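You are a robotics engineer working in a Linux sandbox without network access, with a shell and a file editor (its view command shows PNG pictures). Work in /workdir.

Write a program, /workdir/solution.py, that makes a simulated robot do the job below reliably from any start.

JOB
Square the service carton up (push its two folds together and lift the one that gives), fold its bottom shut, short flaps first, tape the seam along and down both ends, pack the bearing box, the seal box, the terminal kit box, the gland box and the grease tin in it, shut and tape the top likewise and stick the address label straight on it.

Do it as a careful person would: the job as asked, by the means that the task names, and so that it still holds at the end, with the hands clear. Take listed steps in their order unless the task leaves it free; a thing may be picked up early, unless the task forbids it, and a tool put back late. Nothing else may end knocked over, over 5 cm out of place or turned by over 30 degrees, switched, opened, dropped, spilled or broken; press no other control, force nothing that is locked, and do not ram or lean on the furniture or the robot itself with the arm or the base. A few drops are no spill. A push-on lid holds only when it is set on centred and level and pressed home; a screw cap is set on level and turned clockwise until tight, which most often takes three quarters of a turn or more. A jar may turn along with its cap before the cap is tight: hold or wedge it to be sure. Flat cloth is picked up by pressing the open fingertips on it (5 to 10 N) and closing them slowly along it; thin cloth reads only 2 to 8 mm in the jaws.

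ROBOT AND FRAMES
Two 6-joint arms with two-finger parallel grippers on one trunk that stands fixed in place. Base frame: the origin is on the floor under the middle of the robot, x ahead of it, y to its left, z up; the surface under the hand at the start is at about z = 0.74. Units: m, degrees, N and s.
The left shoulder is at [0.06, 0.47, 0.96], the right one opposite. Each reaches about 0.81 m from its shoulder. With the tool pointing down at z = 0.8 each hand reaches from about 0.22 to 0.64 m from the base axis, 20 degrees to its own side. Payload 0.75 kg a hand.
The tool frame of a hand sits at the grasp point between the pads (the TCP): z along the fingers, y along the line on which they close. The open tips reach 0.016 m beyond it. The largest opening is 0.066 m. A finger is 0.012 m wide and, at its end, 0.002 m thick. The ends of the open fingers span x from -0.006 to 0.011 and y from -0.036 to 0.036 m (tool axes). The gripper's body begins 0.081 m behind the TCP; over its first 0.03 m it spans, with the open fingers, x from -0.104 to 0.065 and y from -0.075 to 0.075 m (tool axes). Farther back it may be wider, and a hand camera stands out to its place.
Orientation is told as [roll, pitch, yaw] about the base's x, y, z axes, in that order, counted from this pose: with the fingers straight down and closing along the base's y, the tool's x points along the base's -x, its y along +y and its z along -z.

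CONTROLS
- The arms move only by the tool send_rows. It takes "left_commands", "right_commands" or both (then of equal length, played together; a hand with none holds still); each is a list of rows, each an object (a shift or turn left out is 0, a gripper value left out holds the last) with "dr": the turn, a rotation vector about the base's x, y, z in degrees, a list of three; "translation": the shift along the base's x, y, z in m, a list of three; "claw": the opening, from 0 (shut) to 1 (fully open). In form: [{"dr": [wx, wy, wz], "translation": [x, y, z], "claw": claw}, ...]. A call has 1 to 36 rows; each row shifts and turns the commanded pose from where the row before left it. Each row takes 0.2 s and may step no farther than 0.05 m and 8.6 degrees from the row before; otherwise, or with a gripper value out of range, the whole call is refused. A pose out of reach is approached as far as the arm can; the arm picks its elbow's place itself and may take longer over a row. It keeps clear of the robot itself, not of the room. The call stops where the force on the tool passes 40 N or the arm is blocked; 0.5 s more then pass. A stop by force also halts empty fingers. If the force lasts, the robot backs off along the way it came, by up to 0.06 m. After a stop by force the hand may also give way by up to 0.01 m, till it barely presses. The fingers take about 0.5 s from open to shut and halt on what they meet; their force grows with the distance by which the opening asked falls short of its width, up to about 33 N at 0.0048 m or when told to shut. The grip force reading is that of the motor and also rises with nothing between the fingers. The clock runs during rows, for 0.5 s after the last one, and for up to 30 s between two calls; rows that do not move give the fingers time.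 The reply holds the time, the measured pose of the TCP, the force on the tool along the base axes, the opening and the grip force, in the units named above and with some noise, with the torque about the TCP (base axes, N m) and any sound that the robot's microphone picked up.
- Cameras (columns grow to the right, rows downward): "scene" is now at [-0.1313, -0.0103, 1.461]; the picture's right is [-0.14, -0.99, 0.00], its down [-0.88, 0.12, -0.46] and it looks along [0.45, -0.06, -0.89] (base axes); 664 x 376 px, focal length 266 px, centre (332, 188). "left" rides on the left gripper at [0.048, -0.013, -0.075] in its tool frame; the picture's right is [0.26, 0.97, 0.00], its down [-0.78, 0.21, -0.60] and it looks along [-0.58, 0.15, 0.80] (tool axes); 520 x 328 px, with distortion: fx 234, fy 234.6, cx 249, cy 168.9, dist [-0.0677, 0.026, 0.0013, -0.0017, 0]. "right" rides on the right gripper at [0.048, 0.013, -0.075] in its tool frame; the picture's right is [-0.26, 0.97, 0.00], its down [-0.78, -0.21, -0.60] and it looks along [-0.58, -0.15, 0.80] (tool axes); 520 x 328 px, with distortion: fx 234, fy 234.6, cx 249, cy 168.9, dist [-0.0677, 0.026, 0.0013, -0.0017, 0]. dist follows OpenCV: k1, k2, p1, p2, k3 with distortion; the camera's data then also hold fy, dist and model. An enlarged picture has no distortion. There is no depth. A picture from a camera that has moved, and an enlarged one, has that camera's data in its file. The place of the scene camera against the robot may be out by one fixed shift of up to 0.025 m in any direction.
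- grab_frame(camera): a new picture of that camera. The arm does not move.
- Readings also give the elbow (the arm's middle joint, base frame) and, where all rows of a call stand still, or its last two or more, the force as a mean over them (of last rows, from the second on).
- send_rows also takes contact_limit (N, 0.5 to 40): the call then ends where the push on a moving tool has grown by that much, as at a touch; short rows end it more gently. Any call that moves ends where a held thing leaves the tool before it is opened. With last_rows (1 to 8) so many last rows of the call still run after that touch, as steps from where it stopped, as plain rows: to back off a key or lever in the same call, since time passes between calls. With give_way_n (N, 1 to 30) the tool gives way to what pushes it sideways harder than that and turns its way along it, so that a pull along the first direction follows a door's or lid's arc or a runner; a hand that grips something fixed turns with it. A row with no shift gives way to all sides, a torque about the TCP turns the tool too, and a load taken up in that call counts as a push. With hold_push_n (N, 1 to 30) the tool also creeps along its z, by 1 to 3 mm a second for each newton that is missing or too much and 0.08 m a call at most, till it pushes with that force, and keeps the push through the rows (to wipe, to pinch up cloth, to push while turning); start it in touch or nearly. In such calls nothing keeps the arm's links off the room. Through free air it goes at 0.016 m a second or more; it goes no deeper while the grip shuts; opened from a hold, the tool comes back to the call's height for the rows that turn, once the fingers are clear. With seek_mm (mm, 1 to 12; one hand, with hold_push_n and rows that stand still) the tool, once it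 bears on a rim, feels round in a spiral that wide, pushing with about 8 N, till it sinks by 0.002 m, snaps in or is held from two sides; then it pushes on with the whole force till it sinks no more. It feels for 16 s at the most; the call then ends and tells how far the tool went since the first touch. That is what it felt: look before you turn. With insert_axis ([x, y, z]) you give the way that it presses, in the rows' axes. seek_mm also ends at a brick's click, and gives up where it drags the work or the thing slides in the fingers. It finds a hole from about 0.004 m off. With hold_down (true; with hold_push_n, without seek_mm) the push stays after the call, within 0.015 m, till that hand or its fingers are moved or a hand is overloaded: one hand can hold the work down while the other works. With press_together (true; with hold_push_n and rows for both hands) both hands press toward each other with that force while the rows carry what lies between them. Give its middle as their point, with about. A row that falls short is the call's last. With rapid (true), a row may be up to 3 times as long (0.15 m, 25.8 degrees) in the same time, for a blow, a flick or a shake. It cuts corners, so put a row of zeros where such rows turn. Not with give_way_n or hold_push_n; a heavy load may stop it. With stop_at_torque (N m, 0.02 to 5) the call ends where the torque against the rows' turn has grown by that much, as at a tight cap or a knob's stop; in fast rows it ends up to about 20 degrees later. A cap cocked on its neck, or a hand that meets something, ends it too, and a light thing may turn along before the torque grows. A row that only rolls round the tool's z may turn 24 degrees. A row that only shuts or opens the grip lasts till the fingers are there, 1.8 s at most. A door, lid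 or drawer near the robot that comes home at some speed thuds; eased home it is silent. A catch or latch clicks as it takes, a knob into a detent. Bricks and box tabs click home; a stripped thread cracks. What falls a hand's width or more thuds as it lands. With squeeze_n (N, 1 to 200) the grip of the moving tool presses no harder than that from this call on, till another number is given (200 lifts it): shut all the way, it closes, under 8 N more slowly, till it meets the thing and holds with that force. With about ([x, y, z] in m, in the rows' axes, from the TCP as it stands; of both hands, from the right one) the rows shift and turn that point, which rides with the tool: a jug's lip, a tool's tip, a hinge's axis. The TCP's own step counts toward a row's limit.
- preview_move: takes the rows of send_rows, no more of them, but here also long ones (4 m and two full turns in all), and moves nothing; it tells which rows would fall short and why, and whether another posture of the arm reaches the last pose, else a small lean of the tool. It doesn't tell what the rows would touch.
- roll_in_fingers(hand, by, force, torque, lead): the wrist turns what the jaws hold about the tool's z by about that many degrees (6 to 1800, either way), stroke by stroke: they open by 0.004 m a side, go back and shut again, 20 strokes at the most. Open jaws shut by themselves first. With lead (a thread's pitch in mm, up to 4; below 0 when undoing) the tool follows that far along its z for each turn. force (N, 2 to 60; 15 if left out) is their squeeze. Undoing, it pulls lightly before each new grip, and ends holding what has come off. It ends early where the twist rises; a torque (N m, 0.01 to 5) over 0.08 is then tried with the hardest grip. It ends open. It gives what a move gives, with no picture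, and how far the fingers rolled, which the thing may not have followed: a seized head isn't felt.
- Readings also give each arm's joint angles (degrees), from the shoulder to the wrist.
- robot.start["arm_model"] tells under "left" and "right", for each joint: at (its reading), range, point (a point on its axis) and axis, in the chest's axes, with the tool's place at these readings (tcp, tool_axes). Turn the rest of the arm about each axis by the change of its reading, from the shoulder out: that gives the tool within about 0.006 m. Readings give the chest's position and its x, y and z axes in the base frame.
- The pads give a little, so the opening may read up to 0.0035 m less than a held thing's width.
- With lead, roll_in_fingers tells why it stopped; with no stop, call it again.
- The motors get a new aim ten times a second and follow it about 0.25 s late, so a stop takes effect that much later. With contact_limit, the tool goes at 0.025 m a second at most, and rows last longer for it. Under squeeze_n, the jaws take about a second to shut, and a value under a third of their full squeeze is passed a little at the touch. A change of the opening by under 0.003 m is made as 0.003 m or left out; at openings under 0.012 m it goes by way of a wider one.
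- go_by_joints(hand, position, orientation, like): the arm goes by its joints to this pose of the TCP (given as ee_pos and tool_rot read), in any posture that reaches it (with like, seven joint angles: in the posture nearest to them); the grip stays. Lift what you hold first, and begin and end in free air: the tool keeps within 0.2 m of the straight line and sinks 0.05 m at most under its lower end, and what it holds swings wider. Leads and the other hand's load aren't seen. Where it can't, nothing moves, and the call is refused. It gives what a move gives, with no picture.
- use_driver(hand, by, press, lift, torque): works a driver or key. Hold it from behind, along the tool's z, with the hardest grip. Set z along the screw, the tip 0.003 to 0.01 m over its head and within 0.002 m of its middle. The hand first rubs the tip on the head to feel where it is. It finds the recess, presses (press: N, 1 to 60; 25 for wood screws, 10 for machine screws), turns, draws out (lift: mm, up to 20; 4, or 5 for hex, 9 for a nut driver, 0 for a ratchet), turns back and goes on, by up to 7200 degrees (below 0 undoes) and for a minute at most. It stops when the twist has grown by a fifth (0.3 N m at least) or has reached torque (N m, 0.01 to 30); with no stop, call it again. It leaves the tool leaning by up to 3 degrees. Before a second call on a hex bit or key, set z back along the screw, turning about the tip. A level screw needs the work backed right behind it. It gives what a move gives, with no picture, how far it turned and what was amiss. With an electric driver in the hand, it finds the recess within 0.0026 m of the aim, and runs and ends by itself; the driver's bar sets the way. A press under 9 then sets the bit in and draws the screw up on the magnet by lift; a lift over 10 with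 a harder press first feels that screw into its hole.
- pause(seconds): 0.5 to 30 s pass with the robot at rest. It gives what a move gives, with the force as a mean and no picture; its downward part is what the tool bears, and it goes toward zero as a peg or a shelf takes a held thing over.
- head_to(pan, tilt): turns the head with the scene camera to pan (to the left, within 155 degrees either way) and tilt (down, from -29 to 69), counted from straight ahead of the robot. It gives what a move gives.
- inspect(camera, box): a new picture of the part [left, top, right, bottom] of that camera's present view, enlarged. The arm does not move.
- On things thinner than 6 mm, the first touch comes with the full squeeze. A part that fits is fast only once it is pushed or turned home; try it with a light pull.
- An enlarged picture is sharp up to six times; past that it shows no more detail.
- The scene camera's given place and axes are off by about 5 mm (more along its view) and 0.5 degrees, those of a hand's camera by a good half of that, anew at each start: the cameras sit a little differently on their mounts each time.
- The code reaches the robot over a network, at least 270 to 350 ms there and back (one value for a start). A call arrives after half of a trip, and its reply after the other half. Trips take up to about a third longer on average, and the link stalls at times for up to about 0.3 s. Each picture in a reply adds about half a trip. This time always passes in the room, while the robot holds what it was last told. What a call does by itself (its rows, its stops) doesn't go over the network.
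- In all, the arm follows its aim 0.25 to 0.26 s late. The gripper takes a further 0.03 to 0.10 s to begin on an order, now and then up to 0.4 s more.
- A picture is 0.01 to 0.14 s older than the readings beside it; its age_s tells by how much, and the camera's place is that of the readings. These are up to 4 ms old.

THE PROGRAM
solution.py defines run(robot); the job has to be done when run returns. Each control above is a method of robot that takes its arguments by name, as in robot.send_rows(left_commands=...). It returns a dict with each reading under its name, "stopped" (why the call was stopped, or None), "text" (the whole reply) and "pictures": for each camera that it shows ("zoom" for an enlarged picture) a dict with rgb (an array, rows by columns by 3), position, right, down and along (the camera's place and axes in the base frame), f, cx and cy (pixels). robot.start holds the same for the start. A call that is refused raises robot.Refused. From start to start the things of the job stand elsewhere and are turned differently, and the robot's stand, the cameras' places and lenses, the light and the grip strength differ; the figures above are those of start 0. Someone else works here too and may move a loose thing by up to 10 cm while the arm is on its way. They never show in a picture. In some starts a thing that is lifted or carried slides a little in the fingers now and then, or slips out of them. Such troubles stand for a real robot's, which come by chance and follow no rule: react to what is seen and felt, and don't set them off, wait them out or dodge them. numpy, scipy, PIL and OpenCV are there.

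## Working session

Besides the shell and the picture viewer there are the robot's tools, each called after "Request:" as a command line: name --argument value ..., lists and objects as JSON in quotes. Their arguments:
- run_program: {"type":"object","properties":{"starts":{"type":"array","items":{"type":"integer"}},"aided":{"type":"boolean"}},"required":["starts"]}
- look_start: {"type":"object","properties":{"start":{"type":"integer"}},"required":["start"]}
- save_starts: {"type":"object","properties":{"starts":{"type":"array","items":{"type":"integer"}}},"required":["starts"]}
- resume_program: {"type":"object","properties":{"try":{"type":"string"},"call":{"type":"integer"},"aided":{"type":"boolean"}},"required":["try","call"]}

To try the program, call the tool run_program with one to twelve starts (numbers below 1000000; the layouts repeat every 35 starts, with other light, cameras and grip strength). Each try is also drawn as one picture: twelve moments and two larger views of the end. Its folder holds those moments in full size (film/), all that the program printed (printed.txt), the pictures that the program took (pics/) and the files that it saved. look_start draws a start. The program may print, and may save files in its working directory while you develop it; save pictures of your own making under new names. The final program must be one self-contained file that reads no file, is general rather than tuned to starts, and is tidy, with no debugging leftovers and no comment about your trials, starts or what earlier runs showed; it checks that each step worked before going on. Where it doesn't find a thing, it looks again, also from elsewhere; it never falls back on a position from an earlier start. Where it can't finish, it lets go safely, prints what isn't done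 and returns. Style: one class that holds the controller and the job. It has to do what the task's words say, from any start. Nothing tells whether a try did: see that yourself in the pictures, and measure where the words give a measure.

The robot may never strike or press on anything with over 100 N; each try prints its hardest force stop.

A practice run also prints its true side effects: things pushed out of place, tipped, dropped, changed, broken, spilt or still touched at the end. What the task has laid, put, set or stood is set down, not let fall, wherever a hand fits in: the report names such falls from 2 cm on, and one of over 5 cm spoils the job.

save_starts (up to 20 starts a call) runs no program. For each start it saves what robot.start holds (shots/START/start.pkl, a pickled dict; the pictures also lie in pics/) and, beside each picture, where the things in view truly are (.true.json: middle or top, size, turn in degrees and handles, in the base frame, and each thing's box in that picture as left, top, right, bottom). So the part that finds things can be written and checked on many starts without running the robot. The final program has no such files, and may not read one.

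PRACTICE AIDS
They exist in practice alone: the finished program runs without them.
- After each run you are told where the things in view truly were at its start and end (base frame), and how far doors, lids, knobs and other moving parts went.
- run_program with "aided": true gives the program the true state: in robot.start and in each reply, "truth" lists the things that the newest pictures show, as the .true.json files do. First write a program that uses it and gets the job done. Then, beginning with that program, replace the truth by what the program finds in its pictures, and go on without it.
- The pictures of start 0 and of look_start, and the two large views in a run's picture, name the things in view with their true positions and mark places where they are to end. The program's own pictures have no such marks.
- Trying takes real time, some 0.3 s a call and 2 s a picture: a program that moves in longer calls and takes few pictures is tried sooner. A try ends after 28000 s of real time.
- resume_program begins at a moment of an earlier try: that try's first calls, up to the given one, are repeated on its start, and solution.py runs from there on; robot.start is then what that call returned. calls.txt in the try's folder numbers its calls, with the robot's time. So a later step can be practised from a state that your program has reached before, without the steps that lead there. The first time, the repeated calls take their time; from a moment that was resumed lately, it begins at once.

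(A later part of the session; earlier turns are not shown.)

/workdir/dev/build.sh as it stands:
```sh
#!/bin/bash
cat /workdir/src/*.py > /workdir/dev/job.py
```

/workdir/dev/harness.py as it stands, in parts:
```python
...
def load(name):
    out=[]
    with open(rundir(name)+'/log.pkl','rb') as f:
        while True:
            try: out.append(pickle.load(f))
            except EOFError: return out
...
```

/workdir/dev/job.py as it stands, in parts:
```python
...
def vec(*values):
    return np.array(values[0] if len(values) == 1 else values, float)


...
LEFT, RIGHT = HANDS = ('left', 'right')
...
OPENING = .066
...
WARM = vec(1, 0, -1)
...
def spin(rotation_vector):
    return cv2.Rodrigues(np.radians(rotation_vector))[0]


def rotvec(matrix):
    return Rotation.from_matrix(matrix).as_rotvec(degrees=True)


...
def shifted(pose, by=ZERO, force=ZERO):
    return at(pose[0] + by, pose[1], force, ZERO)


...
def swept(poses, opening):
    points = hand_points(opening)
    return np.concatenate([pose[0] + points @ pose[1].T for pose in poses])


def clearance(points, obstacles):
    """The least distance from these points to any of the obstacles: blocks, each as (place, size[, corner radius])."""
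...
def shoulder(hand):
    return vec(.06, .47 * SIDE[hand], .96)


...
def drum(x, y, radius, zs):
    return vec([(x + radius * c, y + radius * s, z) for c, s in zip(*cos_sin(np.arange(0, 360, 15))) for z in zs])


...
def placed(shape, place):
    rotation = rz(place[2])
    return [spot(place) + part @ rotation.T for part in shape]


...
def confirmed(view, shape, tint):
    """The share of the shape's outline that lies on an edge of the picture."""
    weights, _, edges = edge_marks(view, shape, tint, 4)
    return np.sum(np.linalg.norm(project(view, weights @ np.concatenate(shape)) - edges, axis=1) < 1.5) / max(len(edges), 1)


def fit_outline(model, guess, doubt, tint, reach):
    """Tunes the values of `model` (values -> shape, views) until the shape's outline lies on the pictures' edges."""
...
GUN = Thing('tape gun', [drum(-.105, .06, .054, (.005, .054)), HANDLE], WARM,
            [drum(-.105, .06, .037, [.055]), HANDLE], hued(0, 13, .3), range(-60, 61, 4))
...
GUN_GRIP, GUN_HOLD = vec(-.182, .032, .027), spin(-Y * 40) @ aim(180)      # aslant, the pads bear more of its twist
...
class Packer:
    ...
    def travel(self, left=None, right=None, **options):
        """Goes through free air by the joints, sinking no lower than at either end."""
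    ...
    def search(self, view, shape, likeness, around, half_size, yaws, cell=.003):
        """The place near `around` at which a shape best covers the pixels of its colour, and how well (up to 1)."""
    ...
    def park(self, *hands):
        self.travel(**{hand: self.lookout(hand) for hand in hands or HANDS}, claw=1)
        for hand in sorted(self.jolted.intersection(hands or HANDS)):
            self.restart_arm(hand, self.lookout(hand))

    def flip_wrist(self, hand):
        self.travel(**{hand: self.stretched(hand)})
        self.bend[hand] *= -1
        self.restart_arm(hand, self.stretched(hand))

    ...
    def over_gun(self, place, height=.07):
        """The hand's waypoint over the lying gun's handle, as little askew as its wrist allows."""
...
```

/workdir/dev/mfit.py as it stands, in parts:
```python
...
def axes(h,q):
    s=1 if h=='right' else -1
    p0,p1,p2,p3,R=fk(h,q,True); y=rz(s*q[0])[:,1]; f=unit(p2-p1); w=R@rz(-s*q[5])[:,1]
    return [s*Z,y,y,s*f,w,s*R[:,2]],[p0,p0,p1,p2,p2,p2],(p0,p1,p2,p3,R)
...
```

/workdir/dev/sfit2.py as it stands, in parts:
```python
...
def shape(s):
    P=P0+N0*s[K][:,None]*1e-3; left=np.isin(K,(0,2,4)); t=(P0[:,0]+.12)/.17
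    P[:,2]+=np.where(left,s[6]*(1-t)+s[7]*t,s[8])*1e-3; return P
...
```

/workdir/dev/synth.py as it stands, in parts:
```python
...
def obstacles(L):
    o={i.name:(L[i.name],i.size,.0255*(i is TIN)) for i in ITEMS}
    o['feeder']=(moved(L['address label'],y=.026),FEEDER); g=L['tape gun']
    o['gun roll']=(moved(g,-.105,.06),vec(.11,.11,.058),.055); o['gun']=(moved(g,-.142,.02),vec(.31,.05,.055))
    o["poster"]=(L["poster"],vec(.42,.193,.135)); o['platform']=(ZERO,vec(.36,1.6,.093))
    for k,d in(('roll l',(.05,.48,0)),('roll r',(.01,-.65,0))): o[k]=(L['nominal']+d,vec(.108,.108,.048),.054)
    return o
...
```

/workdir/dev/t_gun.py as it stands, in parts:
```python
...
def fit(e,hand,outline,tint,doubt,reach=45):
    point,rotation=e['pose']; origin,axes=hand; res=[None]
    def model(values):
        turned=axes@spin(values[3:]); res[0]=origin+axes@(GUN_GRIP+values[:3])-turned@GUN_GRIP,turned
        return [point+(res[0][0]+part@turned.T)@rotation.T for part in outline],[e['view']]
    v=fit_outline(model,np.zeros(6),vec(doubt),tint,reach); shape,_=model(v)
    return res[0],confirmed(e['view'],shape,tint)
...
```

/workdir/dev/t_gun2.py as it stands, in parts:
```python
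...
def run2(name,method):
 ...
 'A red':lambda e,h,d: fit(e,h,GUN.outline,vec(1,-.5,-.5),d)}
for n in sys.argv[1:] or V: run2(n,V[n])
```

View /workdir/dev/v.png

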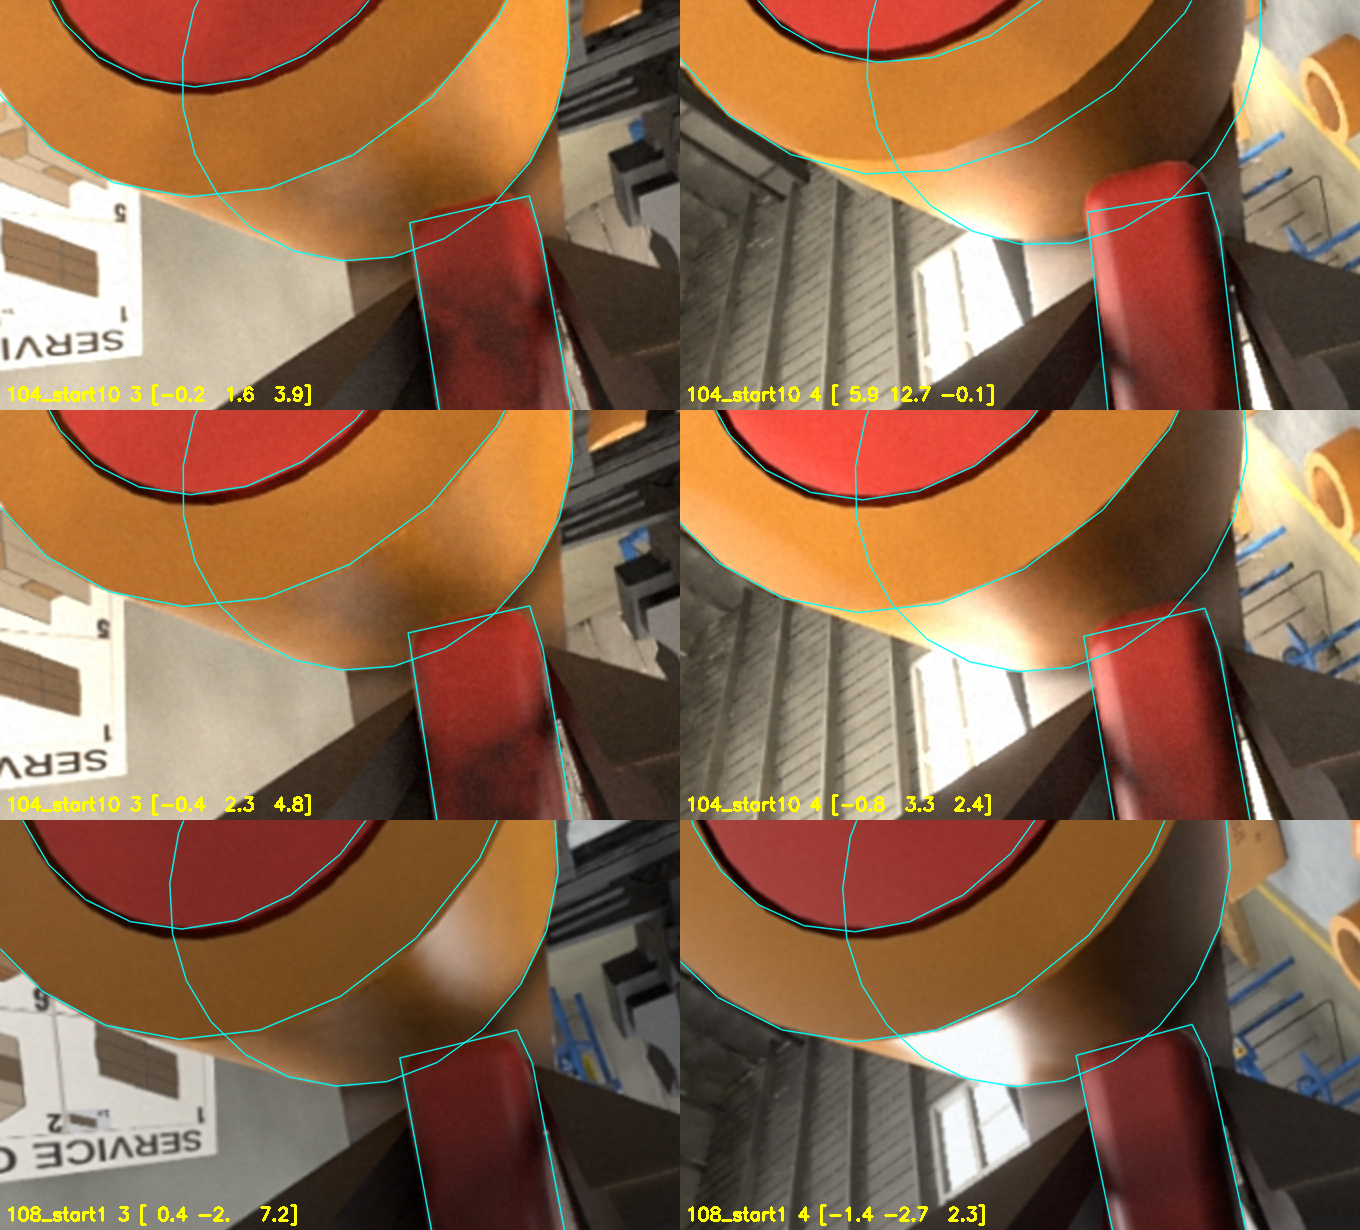

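```bash
cd /workdir/dev && cat > t_gun4.py <<'E'
from t_gun2 import *
E
sed -i 's/^for n in sys.argv\[1:\] or V: run2(n,V\[n\])/if __name__=="__main__":\n    for n in sys.argv[1:] or V: run2(n,V[n])/' t_gun2.py
cat >> t_gun4.py <<'E'
import job
old=job.edge_marks
def em(view,shape,tint,reach):
    if 'parts' not in view: return old(view,shape,tint,reach)
    w,n,p=old(view,[shape[i] for i in view['parts']],view['tint'],reach)
    first=np.cumsum([0]+[len(s) for s in shape]); W=np.zeros((len(w),first[-1])); W[:,np.concatenate([np.arange(first[i],first[i+1]) for i in view['parts']])]=w
    return W,n,p
job.edge_marks=em
HUB2=drum(-.105,.06,.0378,[.055])
def joint(doubt,hubtint=RED,hub=HUB2,parts=(0,1)):
    def m(e,hand,d):
        point,rotation=e['pose']; origin,axes=hand; res=[None]
        def model(values):
            turned=axes@spin(values[3:]); res[0]=origin+axes@(GUN_GRIP+values[:3])-turned@GUN_GRIP,turned
            return [point+(res[0][0]+part@turned.T)@rotation.T for part in GUN.outline+[hub]],[dict(e['view'],parts=parts,tint=WARM),dict(e['view'],parts=[2],tint=hubtint)]
        v=fit_outline(model,np.zeros(6),vec(d if e['first'] else doubt),WARM,45); shape,_=model(v)
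        return res[0],confirmed(e['view'],shape[:2],WARM)
    return m
W={'A wide':lambda e,h,d: fit(e,h,GUN.outline,WARM,d if e['first'] else (.004,.001,.002,1,4,4)),
 'joint':joint((.001,.0005,.001,.5,3,2)),
 'joint wide':joint((.004,.001,.002,1,4,4)),
 'joint wide G':joint((.004,.001,.002,1,4,4),vec(0,-1,0),drum(-.105,.06,.0385,[.054])),
 'joint wide red':joint((.004,.001,.002,1,4,4),vec(1,0,0),drum(-.105,.06,.0372,[.055]))}
from multiprocessing import Pool
def f(n):
    import io,contextlib
    b=io.StringIO()
    with contextlib.redirect_stdout(b): run2(n,W[n])
    return '\n'.join(l for l in b.getvalue().split('\n') if not l.startswith('  2'))
if __name__=='__main__':
    for o in Pool(5).map(f,list(W)): print(o,end='')
E
OMP_NUM_THREADS=1 python3 t_gun4.py; nproc
```

```text
A wide
  0 conf 62 mean [ 0.3 -0.   0.3] sd [1.3 2.9 4.8] max [3.  9.1 9.5] | rel sd [1.1 1.1 1.1] max [2.4 3.  3. ]
  3 conf 60 mean [-0.2  0.3  0.1] sd [1.3 2.5 3.9] max [3.4 7.9 9.2] | rel sd [0.9 0.8 1.1] max [2.8 1.8 2.6]
  4 conf 26 mean [ 0.9  3.8 -1.8] sd [2.9 5.1 4.5] max [ 7.8 15.6  7.9] | rel sd [3.  4.4 3.7] max [ 9.4 14.3  9. ]
  5 conf 34 mean [ 0.5  3.5 -1. ] sd [3.5 6.1 5. ] max [ 7.4 15.7 13.4] | rel sd [3.6 6.2 4.3] max [ 9.  16.5 12.6]
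joint
  0 conf 61 mean [ 0.1 -0.3  0.7] sd [1.1 2.7 4.9] max [2.2 9.3 9.9] | rel sd [1.1 1.  0.9] max [2.5 2.2 2.6]
  3 conf 58 mean [-0.5 -0.2  0.9] sd [1.1 2.5 4. ] max [3.3 7.9 7.3] | rel sd [0.8 0.8 1. ] max [2.7 2.1 3. ]
  4 conf 25 mean [ 0.3  2.5 -0.6] sd [2.5 3.6 3.6] max [ 8.  12.7  6.5] | rel sd [2.8 3.3 2.4] max [ 9.3 12.4  6.6]
  5 conf 32 mean [-0.2  1.8 -0. ] sd [2.5 3.1 3.7] max [7.8 8.4 7.1] | rel sd [2.7 3.3 2.2] max [9.2 8.  5.7]
joint wide
  0 conf 61 mean [ 0.1 -0.3  0.7] sd [1.1 2.7 4.9] max [2.2 9.3 9.9] | rel sd [1.1 0.9 0.9] max [2.5 2.4 2.6]
  3 conf 58 mean [-0.3  0.2  0.3] sd [1.1 2.5 4.1] max [3.2 8.  7.9] | rel sd [0.8 0.7 1. ] max [2.3 1.7 2.6]
  4 conf 26 mean [ 0.5  2.9 -1.2] sd [2.7 4.3 4. ] max [ 8.1 11.7  8.1] | rel sd [2.9 3.7 3.2] max [ 9.5 11.2 10.4]
  5 conf 34 mean [ 0.5  3.3 -1.4] sd [3.2 5.3 4.4] max [ 7.8 16.8  8.4] | rel sd [3.4 5.2 3.5] max [ 9.2 16.1 10.7]
joint wide G
  0 conf 61 mean [ 0.1 -0.4  1.4] sd [1.1 2.7 4.9] max [2.2 9.3 8.9] | rel sd [1.1 1.  1. ] max [2.3 2.4 2.8]
  3 conf 59 mean [-0.3  0.3  0.6] sd [1.  2.4 4.1] max [3.  8.1 8. ] | rel sd [0.8 0.7 1.2] max [2.4 1.6 3.7]
  4 conf 26 mean [0.2 2.5 0.6] sd [2.4 3.  3.8] max [8.1 8.  7.1] | rel sd [2.7 2.4 2.4] max [9.5 6.9 6.5]
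  5 conf 34 mean [0.1 2.6 0.2] sd [2.7 3.6 3.7] max [ 7.8 11.3  6.2] | rel sd [2.9 3.5 2.4] max [ 9.2 10.9  5.4]
joint wide red
  0 conf 60 mean [0.5 0.3 0.1] sd [1.1 2.6 4.8] max [ 2.7  9.6 10.3] | rel sd [1.  1.  1.1] max [2.2 3.  2.9]
  3 conf 59 mean [ 0.1  0.9 -0.6] sd [1.1 2.4 4. ] max [ 2.7  8.3 10.1] | rel sd [0.7 0.7 1. ] max [2.4 1.7 2.4]
  4 conf 25 mean [ 0.6  3.3 -0.6] sd [2.5 3.6 4.7] max [ 8.3  9.2 11.6] | rel sd [2.9 3.2 3.1] max [9.6 8.8 7.1]
  5 conf 34 mean [ 0.3  2.9 -0.6] sd [2.9 3.9 4.3] max [ 8.1 11.7 11.9] | rel sd [3.2 3.9 3. ] max [ 9.4 10.4  7.4]
2
```

```bash
cd /workdir && cat dev/laydb.py | head -30; ls shots | tr '\n' ' '; echo; for d in runs/10[3-8]_start*; do echo $(basename $d) $(grep -m1 "\] tape gun \[[0-9]*m -[0-9]*m [-0-9.m]*\]" $d/dbg.txt | cut -c1-110); done; awk -F'[][]' '$2>=250' runs/108_start11/dbg.txt | cut -c1-330 | tail -12
```

```text
"Collects the true layouts (after calibration) from all tries' checkpoints into dev/layouts.pkl"
import glob,pickle,os,re,sys
f='/workdir/dev/layouts.pkl'; db=pickle.load(open(f,'rb')) if os.path.exists(f) else {}
for d in sorted(glob.glob('/workdir/runs/*/check.pkl')):
    t,n=map(int,re.search(r'(\d+)_start(\d+)',d).groups()); n%=35
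    if n in db or t<86: continue
    try: ck=pickle.load(open(d,'rb')); T=pickle.loads(ck[1])[2]
    except Exception as e: continue
    if 'red tape gun' in T and 'c' in T: db[n]=T
pickle.dump(db,open(f,'wb')); print(sorted(db))
0 1 10 11 12 13 14 15 16 17 18 19 2 20 21 22 23 24 3 4 5 6 7 8 9 
103_start7 [271] tape gun [619m -442m 2.1] 658m 979m | [476m -395m 769m 3 0]
104_start1 [53] tape gun [628m -383m 26.2] 643m 991m | [473m -404m 769m 26 0]
104_start10 [54] tape gun [644m -504m 10] 622m 942m | [491m -482m 769m 10 0]
104_start3 [52] tape gun [595m -508m -15.2] 719m 976m | [477m -420m 769m -15 0]
104_start4 [51] tape gun [561m -396m 23.9] 656m 991m | [412m -407m 769m 24 0]
104_start5 [51] tape gun [671m -443m 22.4] 626m 907m | [521m -450m 769m 23 0]
105_start5 [291] tape gun [674m -449m 22.5] 634m 916m | [521m -450m 769m 23 0]
106_start1 [53] tape gun [629m -382m 26.6] 641m 982m | [473m -404m 769m 26 0]
106_start10 [54] tape gun [645m -504m 10] 617m 951m | [491m -482m 769m 10 0]
106_start14 [52] tape gun [658m -521m 9.4] 599m 941m | [514m -486m 769m 10 0]
106_start22 [57] tape gun [651m -249m 34] 641m 990m | [513m -288m 769m 34 0]
106_start3 [52] tape gun [596m -508m -15.1] 728m 977m | [477m -420m 769m -15 0]
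106_start4 [51] tape gun [562m -396m 23.9] 656m 991m | [412m -407m 769m 24 0]
107_start1
108_start1 [53] tape gun [629m -382m 26.6] 636m 991m | [473m -404m 769m 26 0]
108_start11 [51] tape gun [503m -465m 10] 659m 980m | [364m -436m 769m 10 0]
108_start12 [51] tape gun [605m -368m 27.9] 618m 1 | [458m -386m 769m 28 0]
108_start6 [51] tape gun [672m -396m 18.9] 616m 961m | [521m -398m 769m 18 0]
108_start8 [53] tape gun [619m -381m 21.6] 656m 990m | [467m -388m 769m 22 0]
108_start9 [51] tape gun [588m -362m -2.7] 755m 933m | [448m -304m 769m -2 0]
[275] long 86 | lag -4 0 2; -1 2 1; | [353m -56m 921m -29 90] bb=47 bt=2 fb=90 lb=92 rb=92 rw=88
[281] carton [357m -62m -28.8 90.7 87.4 48.5 47.4] [484m 677m 767m] | [352m -56m 921m -29 90] bb=47 fb=47 lb=92 rb=92 rw=88
[281] STEP 8 hold_flaps t 584.8
[289] held [-33m -7m 193m] | lag 3 -0 2; -2 -1 -1; | [352m -58m 921m -29 90] bb=90 fb=90 lb=92 rb=92 rw=88
[295] carton [356m -60m -29.4] [410m 410m] | [351m -59m 921m -29 90] bb=90 fb=90 ft=3 lb=92 rb=92 rw=88
[295] STEP 9 take_gun t 616.2
[299] tape gun [513m -470m 9.7] 660m 980m | [364m -436m 769m 10 0]
[300] STOP None [right hand out of reach, approached as far as the arm can: row 36 (row 36: the arm would meet the robot's body; short by 0.009 m and 4.0 degrees)]
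[300] TROUBLE a move was cut short (out of reach) [1270 766 558 508]
[301] STEP 8 hold_flaps t 631.7
[308] STOP None [right hand out of reach, approached as far as the arm can: row 1 (row 1: the arm would meet the robot's body; short by 0.008 m and 0.0 degrees)]
[308] TROUBLE a move was cut short (out of reach) [1889 1881 540 508]
```

```bash
cd /workdir && python3 dev/laydb.py; cat dev/dry.py | head -80; python3 - <<'E'
import glob,json,sys
sys.path.insert(0,'dev')
from job import *
np.set_printoptions(precision=3,suppress=True,linewidth=200)
for s in range(25):
    o={}
    for f in glob.glob(f'shots/{s}/**/*.true.json',recursive=True):
        d=json.load(open(f)); d=d if isinstance(d,list) else d.get('things') or d.get('truth')
        for t in d: o[t['name']]=t
    g=o.get('red tape gun'); c=o.get('service carton')
    print(s, g and (np.round(g['centre'][:2],3),g['yaw']), c and np.round(c['centre'][:2],3))
E
```

```text
[0, 1, 2, 3, 4, 5, 6, 7, 8, 9, 10, 11, 12, 14, 16, 21, 22, 23]
"""dry.py [-s n_synthetic] [-c] [starts]: kinematic dry run of all steps; reach, joint margins and (with -c) clearances."""
import sys,glob,json,subprocess,pickle,traceback; sys.path.insert(0,'/workdir/dev'); subprocess.run('/workdir/dev/build.sh')
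from job import *
import job,synth
np.set_printoptions(precision=3,suppress=True,linewidth=250)
job.fit_print=lambda *a:(np.zeros(6),1); job.project=lambda v,p:p; job.sample=lambda im,p:np.ones(p.shape)*(1,1,-1 if len(p)==7 else 1)
GUNPTS=np.concatenate(GUN.outline+[drum(0,0,.012,(.003,.055))]); HP={k:hand_points(k*.066/5) for k in range(6)}
def poster(pts,place):
    l=(pts-spot(place))@rz(place[2]); b=np.abs(l[:,:2])-(.21,.0965); return np.maximum(np.linalg.norm(np.maximum(b,0),axis=1)+np.minimum(b.max(1),0),(l[:,2]-.135-1.43*l[:,1])/1.745).min()
class Dry(Packer):
    def __init__(s,L,n=0):
        class R: start={h+k:v for h in HANDS for k,v in(('_ee_pos',[.3,.3*SIDE[h],1.05]),('_tool_rot',[0,0,0]))}
        Packer.__init__(s,R); s.L=dict(L); s.n=n; s.stat={}; s.near={}; s.step=''; s.jaws=dict.fromkeys(HANDS,1); s.said=[]; s.item=None; s.check=True
    def log(s,*a,**k):
        if a[0]=='aside': s.said.append(f'{s.step}: aside {a[1]} {a[2][:2]}->{a[3][:2]}')
        if a[0]=="leans" and min(a[1].values())<60: s.said.append(f"leans {a[1]}")
        if a[0]=='drag': s.said.append(f'drag {a[1]} by {a[2]-a[1]}')
        if a[0]=='plan': s.plan='line %.3f slide %.2f '%a[1:3]+' '.join(f'{k[:7]}:{v*1e3:.0f}' for k,v in a[3].items())
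        if a[0]=='label grasp' and a[1]<.003 or a[0].startswith('TROUBLE'): s.said.append(str(a))
    def note(s,*a,**k): pass
    drawn=roller=seen=measure_gun=measure_held=settle=thing=look=snap=zoom_box=zoom=note
    def roller_push(s,w): return 7
    def look(s,*a): return {'rgb':0}
    zoom=look
    def find(s,thing): return s.L[thing.name]
    def reach_over(s,hand,thing,wp): p=s.L[thing.name]; s.travel(**{hand:wp(p)}); return p
    def call(s,*a,**k): return {}
    def pose(s,h): return s.goal[h][:2]
    def opening(s,h): return .004 if not s.item or h==RIGHT and s.jaws[h]==0 and s.item is not TIN else s.item.size[0]
    def lead(s,h,w,way):
        q=s.joints(h,w); m=np.minimum(q-JOINT_LOW,JOINT_HIGH-q); m[4]=min(m[4],abs(q[4])); r=s.stat.setdefault((s.step,h),[0,999,0]); r[0]=max(r[0],stretch(h,w))
        if np.isnan(q).any() or m.min()<0: raise Trouble(f'{h} out of reach {w[0]} {stretch(h,w):.3f} {q.round()}')
        if m.min()<r[1]: r[1:3]=m.min(),(m.argmin()+1)*np.sign(q[m.argmin()]-60)
        return w[:2]
    def side_views(s,hand): s.park(hand); yield None
    def search_print(s,v,item,*a): return s.L[item.name],1
    def search(s,*a): return s.L['nominal']+((.05,.48,0) if a[3][1]>0 else (.01,-.65,0)),1
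    def locate(s,shape,guess,*a,**k): return guess,1
    def locate_print(s,v,it,p): s.item=it; return p,1
    def feel(s,*hands,**k):
        if s.step=='square_up': s.shift(-Z*.01,-Z*.01)
        if k.get('most')==.08:
            h=hands[0]; p,R=s.goal[h][:2]; s.shift(**{h:-Z*((p+R@s.middle_in_hand(s.item))[2]-s.item.size[2]/2-BENCH-s.floor)})
    def set_down(s,hand,item,routes,floor=0,slide=0):
        s.floor=floor; Packer.set_down(s,hand,item,routes,floor,slide); p,R=s.goal[hand][:2]; o,A=s.in_hand; s.L[item.name]=vec(*(p+R@o)[:2],bearing((R@A)[:,0]))
    def send(s,ticks,claws,options):
        for h in ticks[-1]:
            if claws.get(h) is not None: s.jaws[h]=claws[h]
            if s.check and h==RIGHT and 'gun' in s.step:
                for t in ticks: s.near[s.step,h,'bench']=min(s.near.get((s.step,h,'bench'),9),(t[h][0][0]+HP[1]@t[h][0][1].T)[:,2].min()-BENCH-.005)
            if s.check:
                ws=[t[h][0] for t in ticks[::2]+ticks[-1:]]; P=HP[round(s.jaws[h]*5)]; gun=h==RIGHT and s.load[h][0]>1.5
                if gun: P=np.r_[P,s.gun_in_hand[0]+GUNPTS@s.gun_in_hand[1].T]
                pts=np.concatenate([w[0]+P@w[1].T for w in ws]); pts=pts[pts[:,2]<1.02]
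                if len(pts):
                    c={k:clearance(pts,[o]) for k,o in synth.obstacles(s.L).items() if k not in s.packed+['poster'] and not(s.item and k==s.item.name and ('pack' in s.step or 'room' in s.step)) and not(k[:3]=='gun' and ('gun' in s.step or s.step[:4]=='tape')) and not(k=='feeder' and 'take_label' in s.step)}
                    c['poster']=poster(pts,s.L['poster'])
                    for k,v in c.items(): s.near[s.step,h,k]=min(s.near.get((s.step,h,k),9),v)
            s.goal[h],s.last_way[h],s.command[h]=ticks[-1][h]
    def find_carton(s,shape,guess,doubt,hands=HANDS): s.park(*hands); s.shape=shape(vec(guess)); return vec(guess)
    def calibrate(s):
        s.carton,s.edge=s.L['c'],max(.222,s.L['nominal'][0]-.195)
        for h in HANDS: s.goal[h]=s.lookout(h)
    def lag(s,h): return rz(s.carton[2])@X*-.007 if s.step.startswith('square') else ZERO
def one(a):
    n,L,check,first=a; s=Dry(L,n); s.check=check; s.plan=''
    for i,act in enumerate(x for _,*acts in s.steps() for x in acts):
        s.step=act.__name__+'T'*(i>21 and act.__name__ in('fold_long_flaps','hold_flaps','check_tape','take_gun','tape_seam','put_gun_back'))
        if first and i>first: break
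        try: act()
        except Trouble as e: s.said.append(f'FAIL {s.step} {e} {[f.lineno for f in traceback.extract_tb(e.__traceback__)][1:3]}'); break
    return n,s.stat,s.near,s.said,f'site {s.site[:2]} '+s.plan
if __name__=='__main__':
    from multiprocessing import Pool
    a=sys.argv[1:]; opt=lambda k,d:(a.pop(a.index(k)+1),a.remove(k))[0] if k in a else d
    ns=int(opt('-s',0)); last=int(opt('-l',0)); check='-c' in a; quiet='-q' in a; only=[int(x) for x in a if x.isdigit()]
    Ls={100+i:synth.synthetic(i) for i in range(ns)} if ns else synth.real(); worst={}; near={}
    for n,stat,nr,said,plan in Pool(4).map(one,[(n,L,check,last) for n,L in Ls.items() if not only or n in only]):
        if not quiet or any('FAIL' in x or 'TROUBLE' in x for x in said): print(n,'' if quiet else plan,'|',' ; '.join(said)[:330])
        for k,r in stat.items(): w=worst.setdefault(k,[(0,),(999,)]); w[0]=max(w[0],(round(r[0],3),n)); w[1]=min(w[1],(round(r[1]),int(r[2]),n))
0 None None
1 None [ 0.436 -0.015]
2 None None
3 None [ 0.383 -0.044]
4 None [0.403 0.017]
5 None [ 0.438 -0.051]
6 None [ 0.417 -0.001]
7 None [ 0.382 -0.019]
8 None [0.36 0.01]
9 None [0.416 0.115]
10 None None
11 None [ 0.34  -0.015]
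12 None [0.446 0.031]
13 None [ 0.406 -0.011]
14 None [ 0.49  -0.065]
15 None [0.42  0.103]
16 None [ 0.49  -0.065]
17 None None
18 None [0.387 0.022]
19 None None
20 None [ 0.355 -0.041]
21 None [0.44  0.035]
22 None [0.468 0.151]
23 None [0.39  0.035]
24 None [0.44  0.035]
```

```bash
cd /workdir && grep -n "def flip_wrist" -A16 src/30_erect.py; grep -n "def park" -A22 src/30_erect.py; grep -n "def lookout" -A5 src/30_erect.py
cp solution.py dev/solution_dev_backup.py
cat dev/job.py > solution.py; cat >> solution.py <<'E'

def run(robot):
    s=Packer(robot); s.log=s.note=s.drawn=s.seen=lambda *a,**k:None
    s.park(RIGHT); s.flip_wrist(RIGHT)
    s.travel(right=s.over_gun(vec(.64,-.44,0),.2))
    for y in (-.33,-.41,-.49,-.57):
        out=[]
        for yaw in (-20,10,35):
            for h in (0,.07):
                place=vec(0,0,yaw); place[:2]=vec(.46,y)-placed([GUN_GRIP],place)[0][:2]
                w=s.over_gun(place,h); c=s.command[RIGHT]
                rows=[{'translation':(w[0]-c[0]).tolist(),'dr':rotvec(w[1]@c[1].T).tolist()}]+[{'translation':[-.01,0,0]}]*24
                try: r=robot.preview_move(right_commands=rows); t=r['text']
                except robot.Refused as e: t=str(e)
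                m=re.search(r'rows? (\d+)',t)
                k=int(m[1]) if m else 99
                w2=shifted(w,-X*.01*(k-1)); 
                out.append(f"yaw{yaw} h{h}: x {.46-.01*(k-1):.2f} clr {clearance(swept([w2],OPENING),[s.obstacles['platform']])*1e3:.0f} base {np.linalg.norm((swept([w2],OPENING)-shoulder(RIGHT))[:,:2],axis=1).min()*1e3:.0f}")
                if y==-.41 and yaw==10: print(t[:400])
        print(y,' | '.join(out))
E
```

```text
34:    def flip_wrist(self, hand):
35-        self.travel(**{hand: self.stretched(hand)})
36-        self.bend[hand] *= -1
37-        self.restart_arm(hand, self.stretched(hand))
38-
39-    def find_carton(self, shape, guess, doubt, hands=HANDS):
40-        """Updates the carton's place from the lookouts, and gives the values that set its shape.
41-
42-        The hands' cameras are the surer ones, so the scene camera's error is tuned along with it.
43-        """
44-        def model(values):
45-            self.error['scene'] = values[-6:].reshape(2, 3)
46-            return placed(shape(values[3:-6]), values), [self.corrected(view) for view in views]
47-
48-        self.park(*hands)
49-        scene_error = self.error['scene']
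50-        for reach in (20, 35):
29:    def park(self, *hands):
30-        self.travel(**{hand: self.lookout(hand) for hand in hands or HANDS}, claw=1)
31-        for hand in sorted(self.jolted.intersection(hands or HANDS)):
32-            self.restart_arm(hand, self.lookout(hand))
33-
34-    def flip_wrist(self, hand):
35-        self.travel(**{hand: self.stretched(hand)})
36-        self.bend[hand] *= -1
37-        self.restart_arm(hand, self.stretched(hand))
38-
39-    def find_carton(self, shape, guess, doubt, hands=HANDS):
40-        """Updates the carton's place from the lookouts, and gives the values that set its shape.
41-
42-        The hands' cameras are the surer ones, so the scene camera's error is tuned along with it.
43-        """
44-        def model(values):
45-            self.error['scene'] = values[-6:].reshape(2, 3)
46-            return placed(shape(values[3:-6]), values), [self.corrected(view) for view in views]
47-
48-        self.park(*hands)
49-        scene_error = self.error['scene']
50-        for reach in (20, 35):
51-            views = [self.snap('scene', self.zoom_box(spot(self.carton, .1), .22)), *map(self.snap, hands)]
24:    def lookout(self, hand):
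25-        if self.bend[hand] < 0:
26-            return self.stretched(hand)
27-        return facing(hand, vec(.27, .33 * SIDE[hand], 1.17), spot(self.site, .08))
28-
29-    def park(self, *hands):
```

Request:
run_program --starts '[11]'

```text
start 11: the program ran to its end; ended at 24 s after 28 calls; force stops 0; side effects: none; picture: runs/109_start11/film.png
truly, at the start (base frame, m): service carton middle [0.34, -0.015, 0.742], turned -90.0 degrees; bearing box middle [0.23, 0.175, 0.757], turned -86.0 degrees; service carton inside top [0.295, -0.015, 0.828], turned -90.0 degrees; seal box middle [0.324, 0.357, 0.752], turned -162.0 degrees; terminal kit box middle [0.376, 0.165, 0.758], turned -170.0 degrees; gland box middle [0.255, 0.261, 0.756], turned -92.0 degrees; grease tin middle [0.22, -0.37, 0.758], turned -90.0 degrees; address label middle [0.49, 0.23, 0.815], turned -90.0 degrees; service carton left wall middle [0.34, 0.02, 0.749], turned to 2.0 degrees (shut 90.0, open 0.0); service carton front top flap middle [0.434, -0.015, 0.742], turned to 0.0 degrees (shut 90.0, open 0.0); service carton left top flap middle [0.43, 0.02, 0.749], turned to 0.0 degrees (shut 90.0, open 0.0); service carton back wall middle [0.34, -0.185, 0.752], turned to 178.0 degrees (shut 90.0, open 0.0); label feeder middle [0.516, 0.23, 0.777], turned -90.0 degrees; service carton front bottom flap middle [0.246, -0.015, 0.742], turned to 0.0 degrees (shut 90.0, open 0.0); service carton left bottom flap middle [0.25, 0.02, 0.749], turned to 0.0 degrees (shut 90.0, open 0.0); service carton back top flap middle [0.434, -0.185, 0.752], turned to 0.0 degrees (shut 90.0, open 0.0)
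truly, at the end (base frame, m): service carton middle [0.34, -0.015, 0.742], turned -90.0 degrees; bearing box middle [0.23, 0.175, 0.757], turned -86.0 degrees; service carton inside top [0.295, -0.015, 0.828], turned -90.0 degrees; seal box middle [0.324, 0.357, 0.752], turned -162.0 degrees; terminal kit box middle [0.376, 0.165, 0.758], turned -170.0 degrees; gland box middle [0.255, 0.261, 0.756], turned -92.0 degrees; grease tin middle [0.22, -0.37, 0.758], turned -90.0 degrees; address label middle [0.49, 0.23, 0.815], turned -90.0 degrees; red tape gun middle [0.364, -0.436, 0.769], turned 10.0 degrees; label feeder middle [0.516, 0.23, 0.777], turned -90.0 degrees; service carton right top flap middle [0.43, -0.22, 0.745], turned to -0.0 degrees (shut 90.0, open 0.0); service carton right wall middle [0.34, -0.22, 0.745], turned to 2.0 degrees (shut 90.0, open 0.0); service carton left wall middle [0.34, 0.02, 0.749], turned to 2.0 degrees (shut 90.0, open 0.0); service carton left top flap middle [0.43, 0.02, 0.749], turned to 0.0 degrees (shut 90.0, open 0.0); parcel tape roll middle [0.35, -0.665, 0.764], turned -90.0 degrees; service carton back top flap middle [0.434, -0.185, 0.752], turned to 0.0 degrees (shut 90.0, open 0.0)
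truly, parts that move: service carton left wall turns from 90 (shut) to 0 (open) degrees: 2 at the start, 2 to 2 on the way, 2 at the end; service carton front top flap turns from 90 (shut) to 0 (open) degrees: 0 at the start, 0 to 0 on the way, 0 at the end; service carton left top flap turns from 90 (shut) to 0 (open) degrees: 0 at the start, 0 to 0 on the way, 0 at the end; service carton back wall turns from 90 (shut) to 0 (open) degrees: 178 at the start, 178 to 178 on the way, 178 at the end; service carton front bottom flap turns from 90 (shut) to 0 (open) degrees: 0 at the start, 0 to 0 on the way, 0 at the end; service carton left bottom flap turns from 90 (shut) to 0 (open) degrees: 0 at the start, 0 to 0 on the way, 0 at the end; service carton back top flap turns from 90 (shut) to 0 (open) degrees: 0 at the start, 0 to 0 on the way, 0 at the end; service carton right top flap turns from 90 (shut) to 0 (open) degrees: -0 at the start, -0 to -0 on the way, -0 at the end
-0.33 yaw-20 h0: x 0.33 clr -31 base 64 | yaw-20 h0.07: x 0.33 clr -4 base 40 | yaw10 h0: x 0.33 clr -25 base 78 | yaw10 h0.07: x 0.32 clr 0 base 46 | yaw35 h0: x 0.31 clr -27 base 68 | yaw35 h0.07: x 0.32 clr 7 base 55
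right hand would fall short: row 14, 15, 16, 17, 18, 19, 20, 21, 22, 23, 24, 25 (row 14: the arm would meet the robot's body; short by 0.011 m and 0.0 degrees; no clear posture reaches the last pose from here)
right hand would fall short: row 13, 14, 15, 16, 17, 18, 19, 20, 21, 22, 23, 24, 25 (row 13: the arm would meet the robot's body; short by 0.013 m and 0.0 degrees; no clear posture reaches the last pose from here)
-0.41 yaw-20 h0: x 0.33 clr -34 base 41 | yaw-20 h0.07: x 0.34 clr -2 base 28 | yaw10 h0: x 0.33 clr -26 base 62 | yaw10 h0.07: x 0.34 clr 2 base 49 | yaw35 h0: x 0.31 clr -27 base 72 | yaw35 h0.07: x 0.32 clr 7 base 76
-0.49 yaw-20 h0: x 0.33 clr -32 base 51 | yaw-20 h0.07: x 0.46 clr 75 base 149 | yaw10 h0: x 0.33 clr -27 base 61 | yaw10 h0.07: x 0.35 clr 4 base 62 | yaw35 h0: x 0.31 clr -27 base 131 | yaw35 h0.07: x 0.27 clr 4 base 89
-0.57 yaw-20 h0: x 0.33 clr -30 base 71 | yaw-20 h0.07: x 0.34 clr 2 base 58 | yaw10 h0: x 0.33 clr -27 base 123 | yaw10 h0.07: x 0.26 clr 4 base 100 | yaw35 h0: x 0.28 clr -37 base 144 | yaw35 h0.07: x 0.22 clr -4 base 104
```

```bash
cd /workdir && sed -n 1,23p src/30_erect.py; sed -n 50,215p src/30_erect.py
```

```text
    # ---- The carton ----

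    def on_carton(self, point, rotation, force=ZERO, offset=TIP):
        """A waypoint given in the carton's axes."""
        turn = rz(self.carton[2])
        return at(spot(self.carton) + turn @ point, turn @ rotation, turn @ force, offset)

    def on_flap(self, wall, angle, rotation, radius=.06, gap=.005, push=0., aside=ZERO, offset=TIP):
        """A waypoint off the outer face of an upper flap that is folded in by `angle`."""
        c, s = cos_sin(angle)
        normal = wall * c + Z * s
        point = crease(wall, self.rim) + (Z * c - wall * s) * radius + normal * gap + aside
        return self.on_carton(point, rotation, -normal * push, offset)

    def carton_point(self, hand, offset=TIP):
        """Where a point of the tool is, in the carton's axes."""
        point, rotation = self.pose(hand)
        return (point + rotation @ offset - spot(self.carton)) @ rz(self.carton[2])

    def stretched(self, hand):
        return shifted(self.true_pose(hand, vec(0, -27, 140, 0, 12 * self.bend[hand], 0)))

        for reach in (20, 35):
            views = [self.snap('scene', self.zoom_box(spot(self.carton, .1), .22)), *map(self.snap, hands)]
            values = fit_outline(model, np.r_[self.carton, guess, scene_error.ravel()],
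                                 np.r_[.02, .02, 6, doubt, SCENE_DOUBT.ravel() * .4], WARM, reach)
            outline, views = model(values)
            shares = sorted(confirmed(view, outline, WARM) for view in views)
            self.drawn('carton', views, outline, values[:-6], shares)  #dev
            if shares[1] > .35:
                self.carton, self.shape = values[:3], shape(values[3:-6])
                return values[3:-6]
            self.error['scene'] = scene_error
            self.carton = self.search(self.look('scene'), shape(guess), tan, self.carton, (.2, .2),
                                      self.carton[2] + np.arange(-40, 41, 4))[0]
        raise Trouble('the carton is not seen as it should be')

    def find_again(self):
        self.find_carton(lambda _: self.shape, [], [])

    def find_standing(self, short, long, doubt=12, hands=HANDS):
        self.flaps = self.find_carton(lambda flaps: standing_carton(self.rim, flaps),
                                      np.r_[short, short, np.broadcast_to(long, 2)], [doubt] * 4, hands)

    def bulk(self):
        """The carton as an obstacle."""
        corners = np.concatenate(self.shape)
        return moved(self.carton, *(corners.min(0) + corners.max(0))[:2] / 2), np.r_[np.ptp(corners, axis=0)[:2], corners[:, 2].max()]

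    def lies_flat(self):
        return self.bulk()[1][2] < .02

    def find_flat(self):
        self.overview = self.snap('scene')
        place, match = self.search(self.corrected(self.overview), flat_carton(), tan, vec(.45, 0), (.35, .6),
                                   range(-135, -44, 3), .004)
        self.log('flat', place, match)  #dev
        if match < .4:
            raise Trouble('the flat carton is not in sight')
        return place

    def find_edge(self):
        """The bench's front edge, where its light top ends."""
        view, xs = self.corrected(self.overview), np.arange(.37, .19, -.004)
        rows = sample(view['rgb'], project(view, block(xs, np.arange(-.55, .55, .01), [BENCH]).reshape(len(xs), -1, 3)))
        light = np.nanpercentile(rows.mean(2), 60, axis=1)
        return next((x for x, here in zip(xs, light) if here < .85 * light[0]), xs[-1])

    def calibrate(self):
        """Learns the arms' and the cameras' errors from pictures of the flat carton."""
        for hand in HANDS:
            self.restart_arm(hand, at(vec(.25, .45 * SIDE[hand], 1.08), aim(-30 * SIDE[hand], 15)))
        self.call('head_to', pan=0, tilt=55)
        place = self.find_flat()
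        middle = placed([vec([[.085, 0, .01]])], place)[0][0]
        views = [self.snap('scene', self.zoom_box(middle, .2))]
        for hand in HANDS:
            for pose in self.calibration_poses(hand, middle):
                self.travel(**{hand: pose}, claw=1, rest=3)
                views.append(self.snap(hand))
            self.park(hand)
        self.carton, shares = self.fit_errors(place, views)
        self.edge = self.find_edge()
        self.log('calibrated', self.carton, self.edge, np.round(shares, 2), self.error)  #dev
        if shares[0] < .4 or np.median(shares) < .5:
            raise Trouble('the pictures of the flat carton do not agree')

    def backing(self, point, lean=8, force=ZERO):
        """The left hand's waypoint that has its shut fingers behind the left fold."""
        skew = (-86 - self.carton[2]) * (lean - 8) / 44
        return self.on_carton(point, spin(X * max(0, 16 - lean / 2)) @ aim(skew, lean), force)

    def squaring(self, stop, fold, angle, force, slid=0., lean=8, height=0., press=0., gap=0.):
        """Both hands' waypoints when the carton has opened by `angle`, from where they met its two folds."""
        push, up_wall = -unit(X * .41 + swing(angle)) * force, vec(1 / np.tan(np.radians(angle)), 0, 1) * height
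        return (self.backing(stop + X * (slid - gap) + up_wall, lean, -push * X * (gap == 0) - Z * 8 * (height == 0)),
                self.on_carton(fold + X * slid + swing(angle), aim(180, 20, 90), push - Z * press, PUSHING_PAD))

    def squaring_stages(self, slide):
        """On the way the carton is slid to the right, so that the left hand can lean away from the rising wall."""
        room = max(slide, .11)
        return [(42, 5), (48, 4, .01, 10, .004), (54, 4, .04, 18, .006), (64, 3, .08, 31, .009), (77, 3, .11, 44, .011),
                (86, 3, room, 52, .012), (88, 2.5, room, 52, .012, 12), (88, 2.5, room, 52, .016, 12, .012),
                (88, 2.5, room, 38, .07, 12, .012), (88, 2.5, room, 38, .07, 12), (88, 2.5, room, 38, .07),
                (88, 2.5, slide, 38, .07), (102, 2.5, slide, 38, .07), (102, 1, slide, 38, .07, 7)]

    def plan_squaring(self):
        """The best line to push the folds along and the way to slide the carton, with their cost and the space they take.

        On a line nearer to the robot the right hand's finger would slip between the flaps.
        """
        plans, least = [], np.clip(self.carton[1] + .045, .02, .17)
        for line, slide in product((0, -.018, .018, .036), (least, min(least + .035, .17))):
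            ways = list(zip(*(self.squaring(vec(-.13, line, 0), vec(.3, line, 0), *stage)
                              for stage in [(2, 0), *self.squaring_stages(slide)[1::2]])))
            wall = block([slide - .124], np.arange(-.136, .137, .017), np.arange(0, .125, .015))
            wall[:, 0] -= wall[:, 2] * 1.07
            space = np.r_[swept(ways[0], 0), swept(ways[1], .04), placed([wall], self.carton)[0]]
            strain = sum(max(self.strain(hand, pose) for pose in way) for hand, way in zip(HANDS, ways))
            strain += max(0, self.carton[2] + 82) / 100 + max(0, slide - self.carton[1] - .11)      # in standing it up
            cost = self.crowding(space, .012) + strain + (abs(line) + slide - least) / 10
            plans.append(Plan(cost, line, slide, space))
        return min(plans, key=lambda plan: plan.cost)

    def place_for_squaring(self):
        """Where the flat carton is best squared up: where it lies, unless that is cramped."""
        def cost(place):
            self.carton = place
            sheet = block(np.linspace(-.122, .292, 20), np.linspace(-.137, .137, 14), [0])
            rim = np.concatenate(placed([sheet], np.r_[start[0], place[1:]]) + placed([sheet], place))
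            return self.plan_squaring().cost + self.crowding(rim, .008) + .02 + np.linalg.norm((place - start) * (1, 1, .002)) / 5

        start, best = self.carton, self.plan_squaring().cost
        places = block(np.maximum(start[0] - vec(0, .03, .06), self.edge + .11), start[1] + vec(-.03, 0, .025, .05), (start[2], -90))
        costs = [cost(place) for place in places] if best > .035 else [best]
        self.carton = start
        return places[np.argmin(costs)] if min(costs) < best else start

    def drag_flat(self, end):
        """Slides the flat carton under one fingertip of each hand: first sideways, then toward the robot."""
        def on_top(place, height=0.):
            turn = rz(place[2])
            return [at(spot(place, .009 + height) + turn @ vec(.06 - .14 * SIDE[hand], -.03, 0),
                       turn @ aim(90 - 90 * SIDE[hand], 20, -90 * SIDE[hand]), -Z * 6 * (height == 0)) for hand in HANDS]

        self.travel(*on_top(self.carton, .08), claw=0)
        self.move(*on_top(self.carton, .015), speed=.06)
        self.settle(*HANDS)
        self.move(*on_top(self.carton), rows=4)
        for place in (np.r_[self.carton[0], end[1:]], end):
            self.move(*on_top(place), speed=.02, turning=8)
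        self.settle(*HANDS, rounds=1, along=(X, Y))
        self.move(*on_top(end, .08), speed=.05)
        self.carton = end
        self.find_again()

    def make_room(self):
        """Chooses where the work is to be done, and moves aside the goods that lie in its way."""
        for _ in range(8):
            self.survey(LEFT, GOODS[LEFT] + [LABEL])
            self.survey(RIGHT, GOODS[RIGHT])
            self.site = min(block([max(self.edge + .075, SITE[0])], (-.05, -.04, -.03, -.02), SITE[2:]),
                            key=lambda site: self.crowding(spot(site)[None], SWEEP + .004) + abs(site[1] - SITE[1]))
            spaces = [(spot(self.site)[None], SWEEP), (placed([FOOTPRINT], self.taping_place())[0], .012)]
            if self.lies_flat():
                if (place := self.place_for_squaring()) is not self.carton:
                    self.log('drag', self.carton, place)  #dev
                    self.drag_flat(place)
                    continue
                _, self.push_line, self.slide, space = self.plan_squaring()
                self.log('plan', self.push_line, self.slide, {k: c for k, o in self.obstacles.items() if (c := clearance(space, [o])) < .02})  #dev
                spaces.append((space, .004))
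            goods = [(hand, item) for hand in HANDS for item in GOODS[hand]
                     if any(clearance(points, [self.obstacles[item.name]]) < margin for points, margin in spaces)]
            self.log('site', self.site, [item.name for _, item in goods])  #dev
            if not goods:
                return
            self.put_aside(*goods[0])
        raise Trouble('there is no room for the carton')

    def square_up(self):
        """Pushes the two folds together, lifts the right one and takes it well past square, as the card springs back."""
        def beside_folds(height):
            return [shifted(pose, Z * height)
                    for pose in self.squaring(vec(-.13, self.push_line, 0), vec(.3, self.push_line, 0), 2, 0)]

        def opened(*stage):
            return self.squaring(stop, fold, *stage)
```

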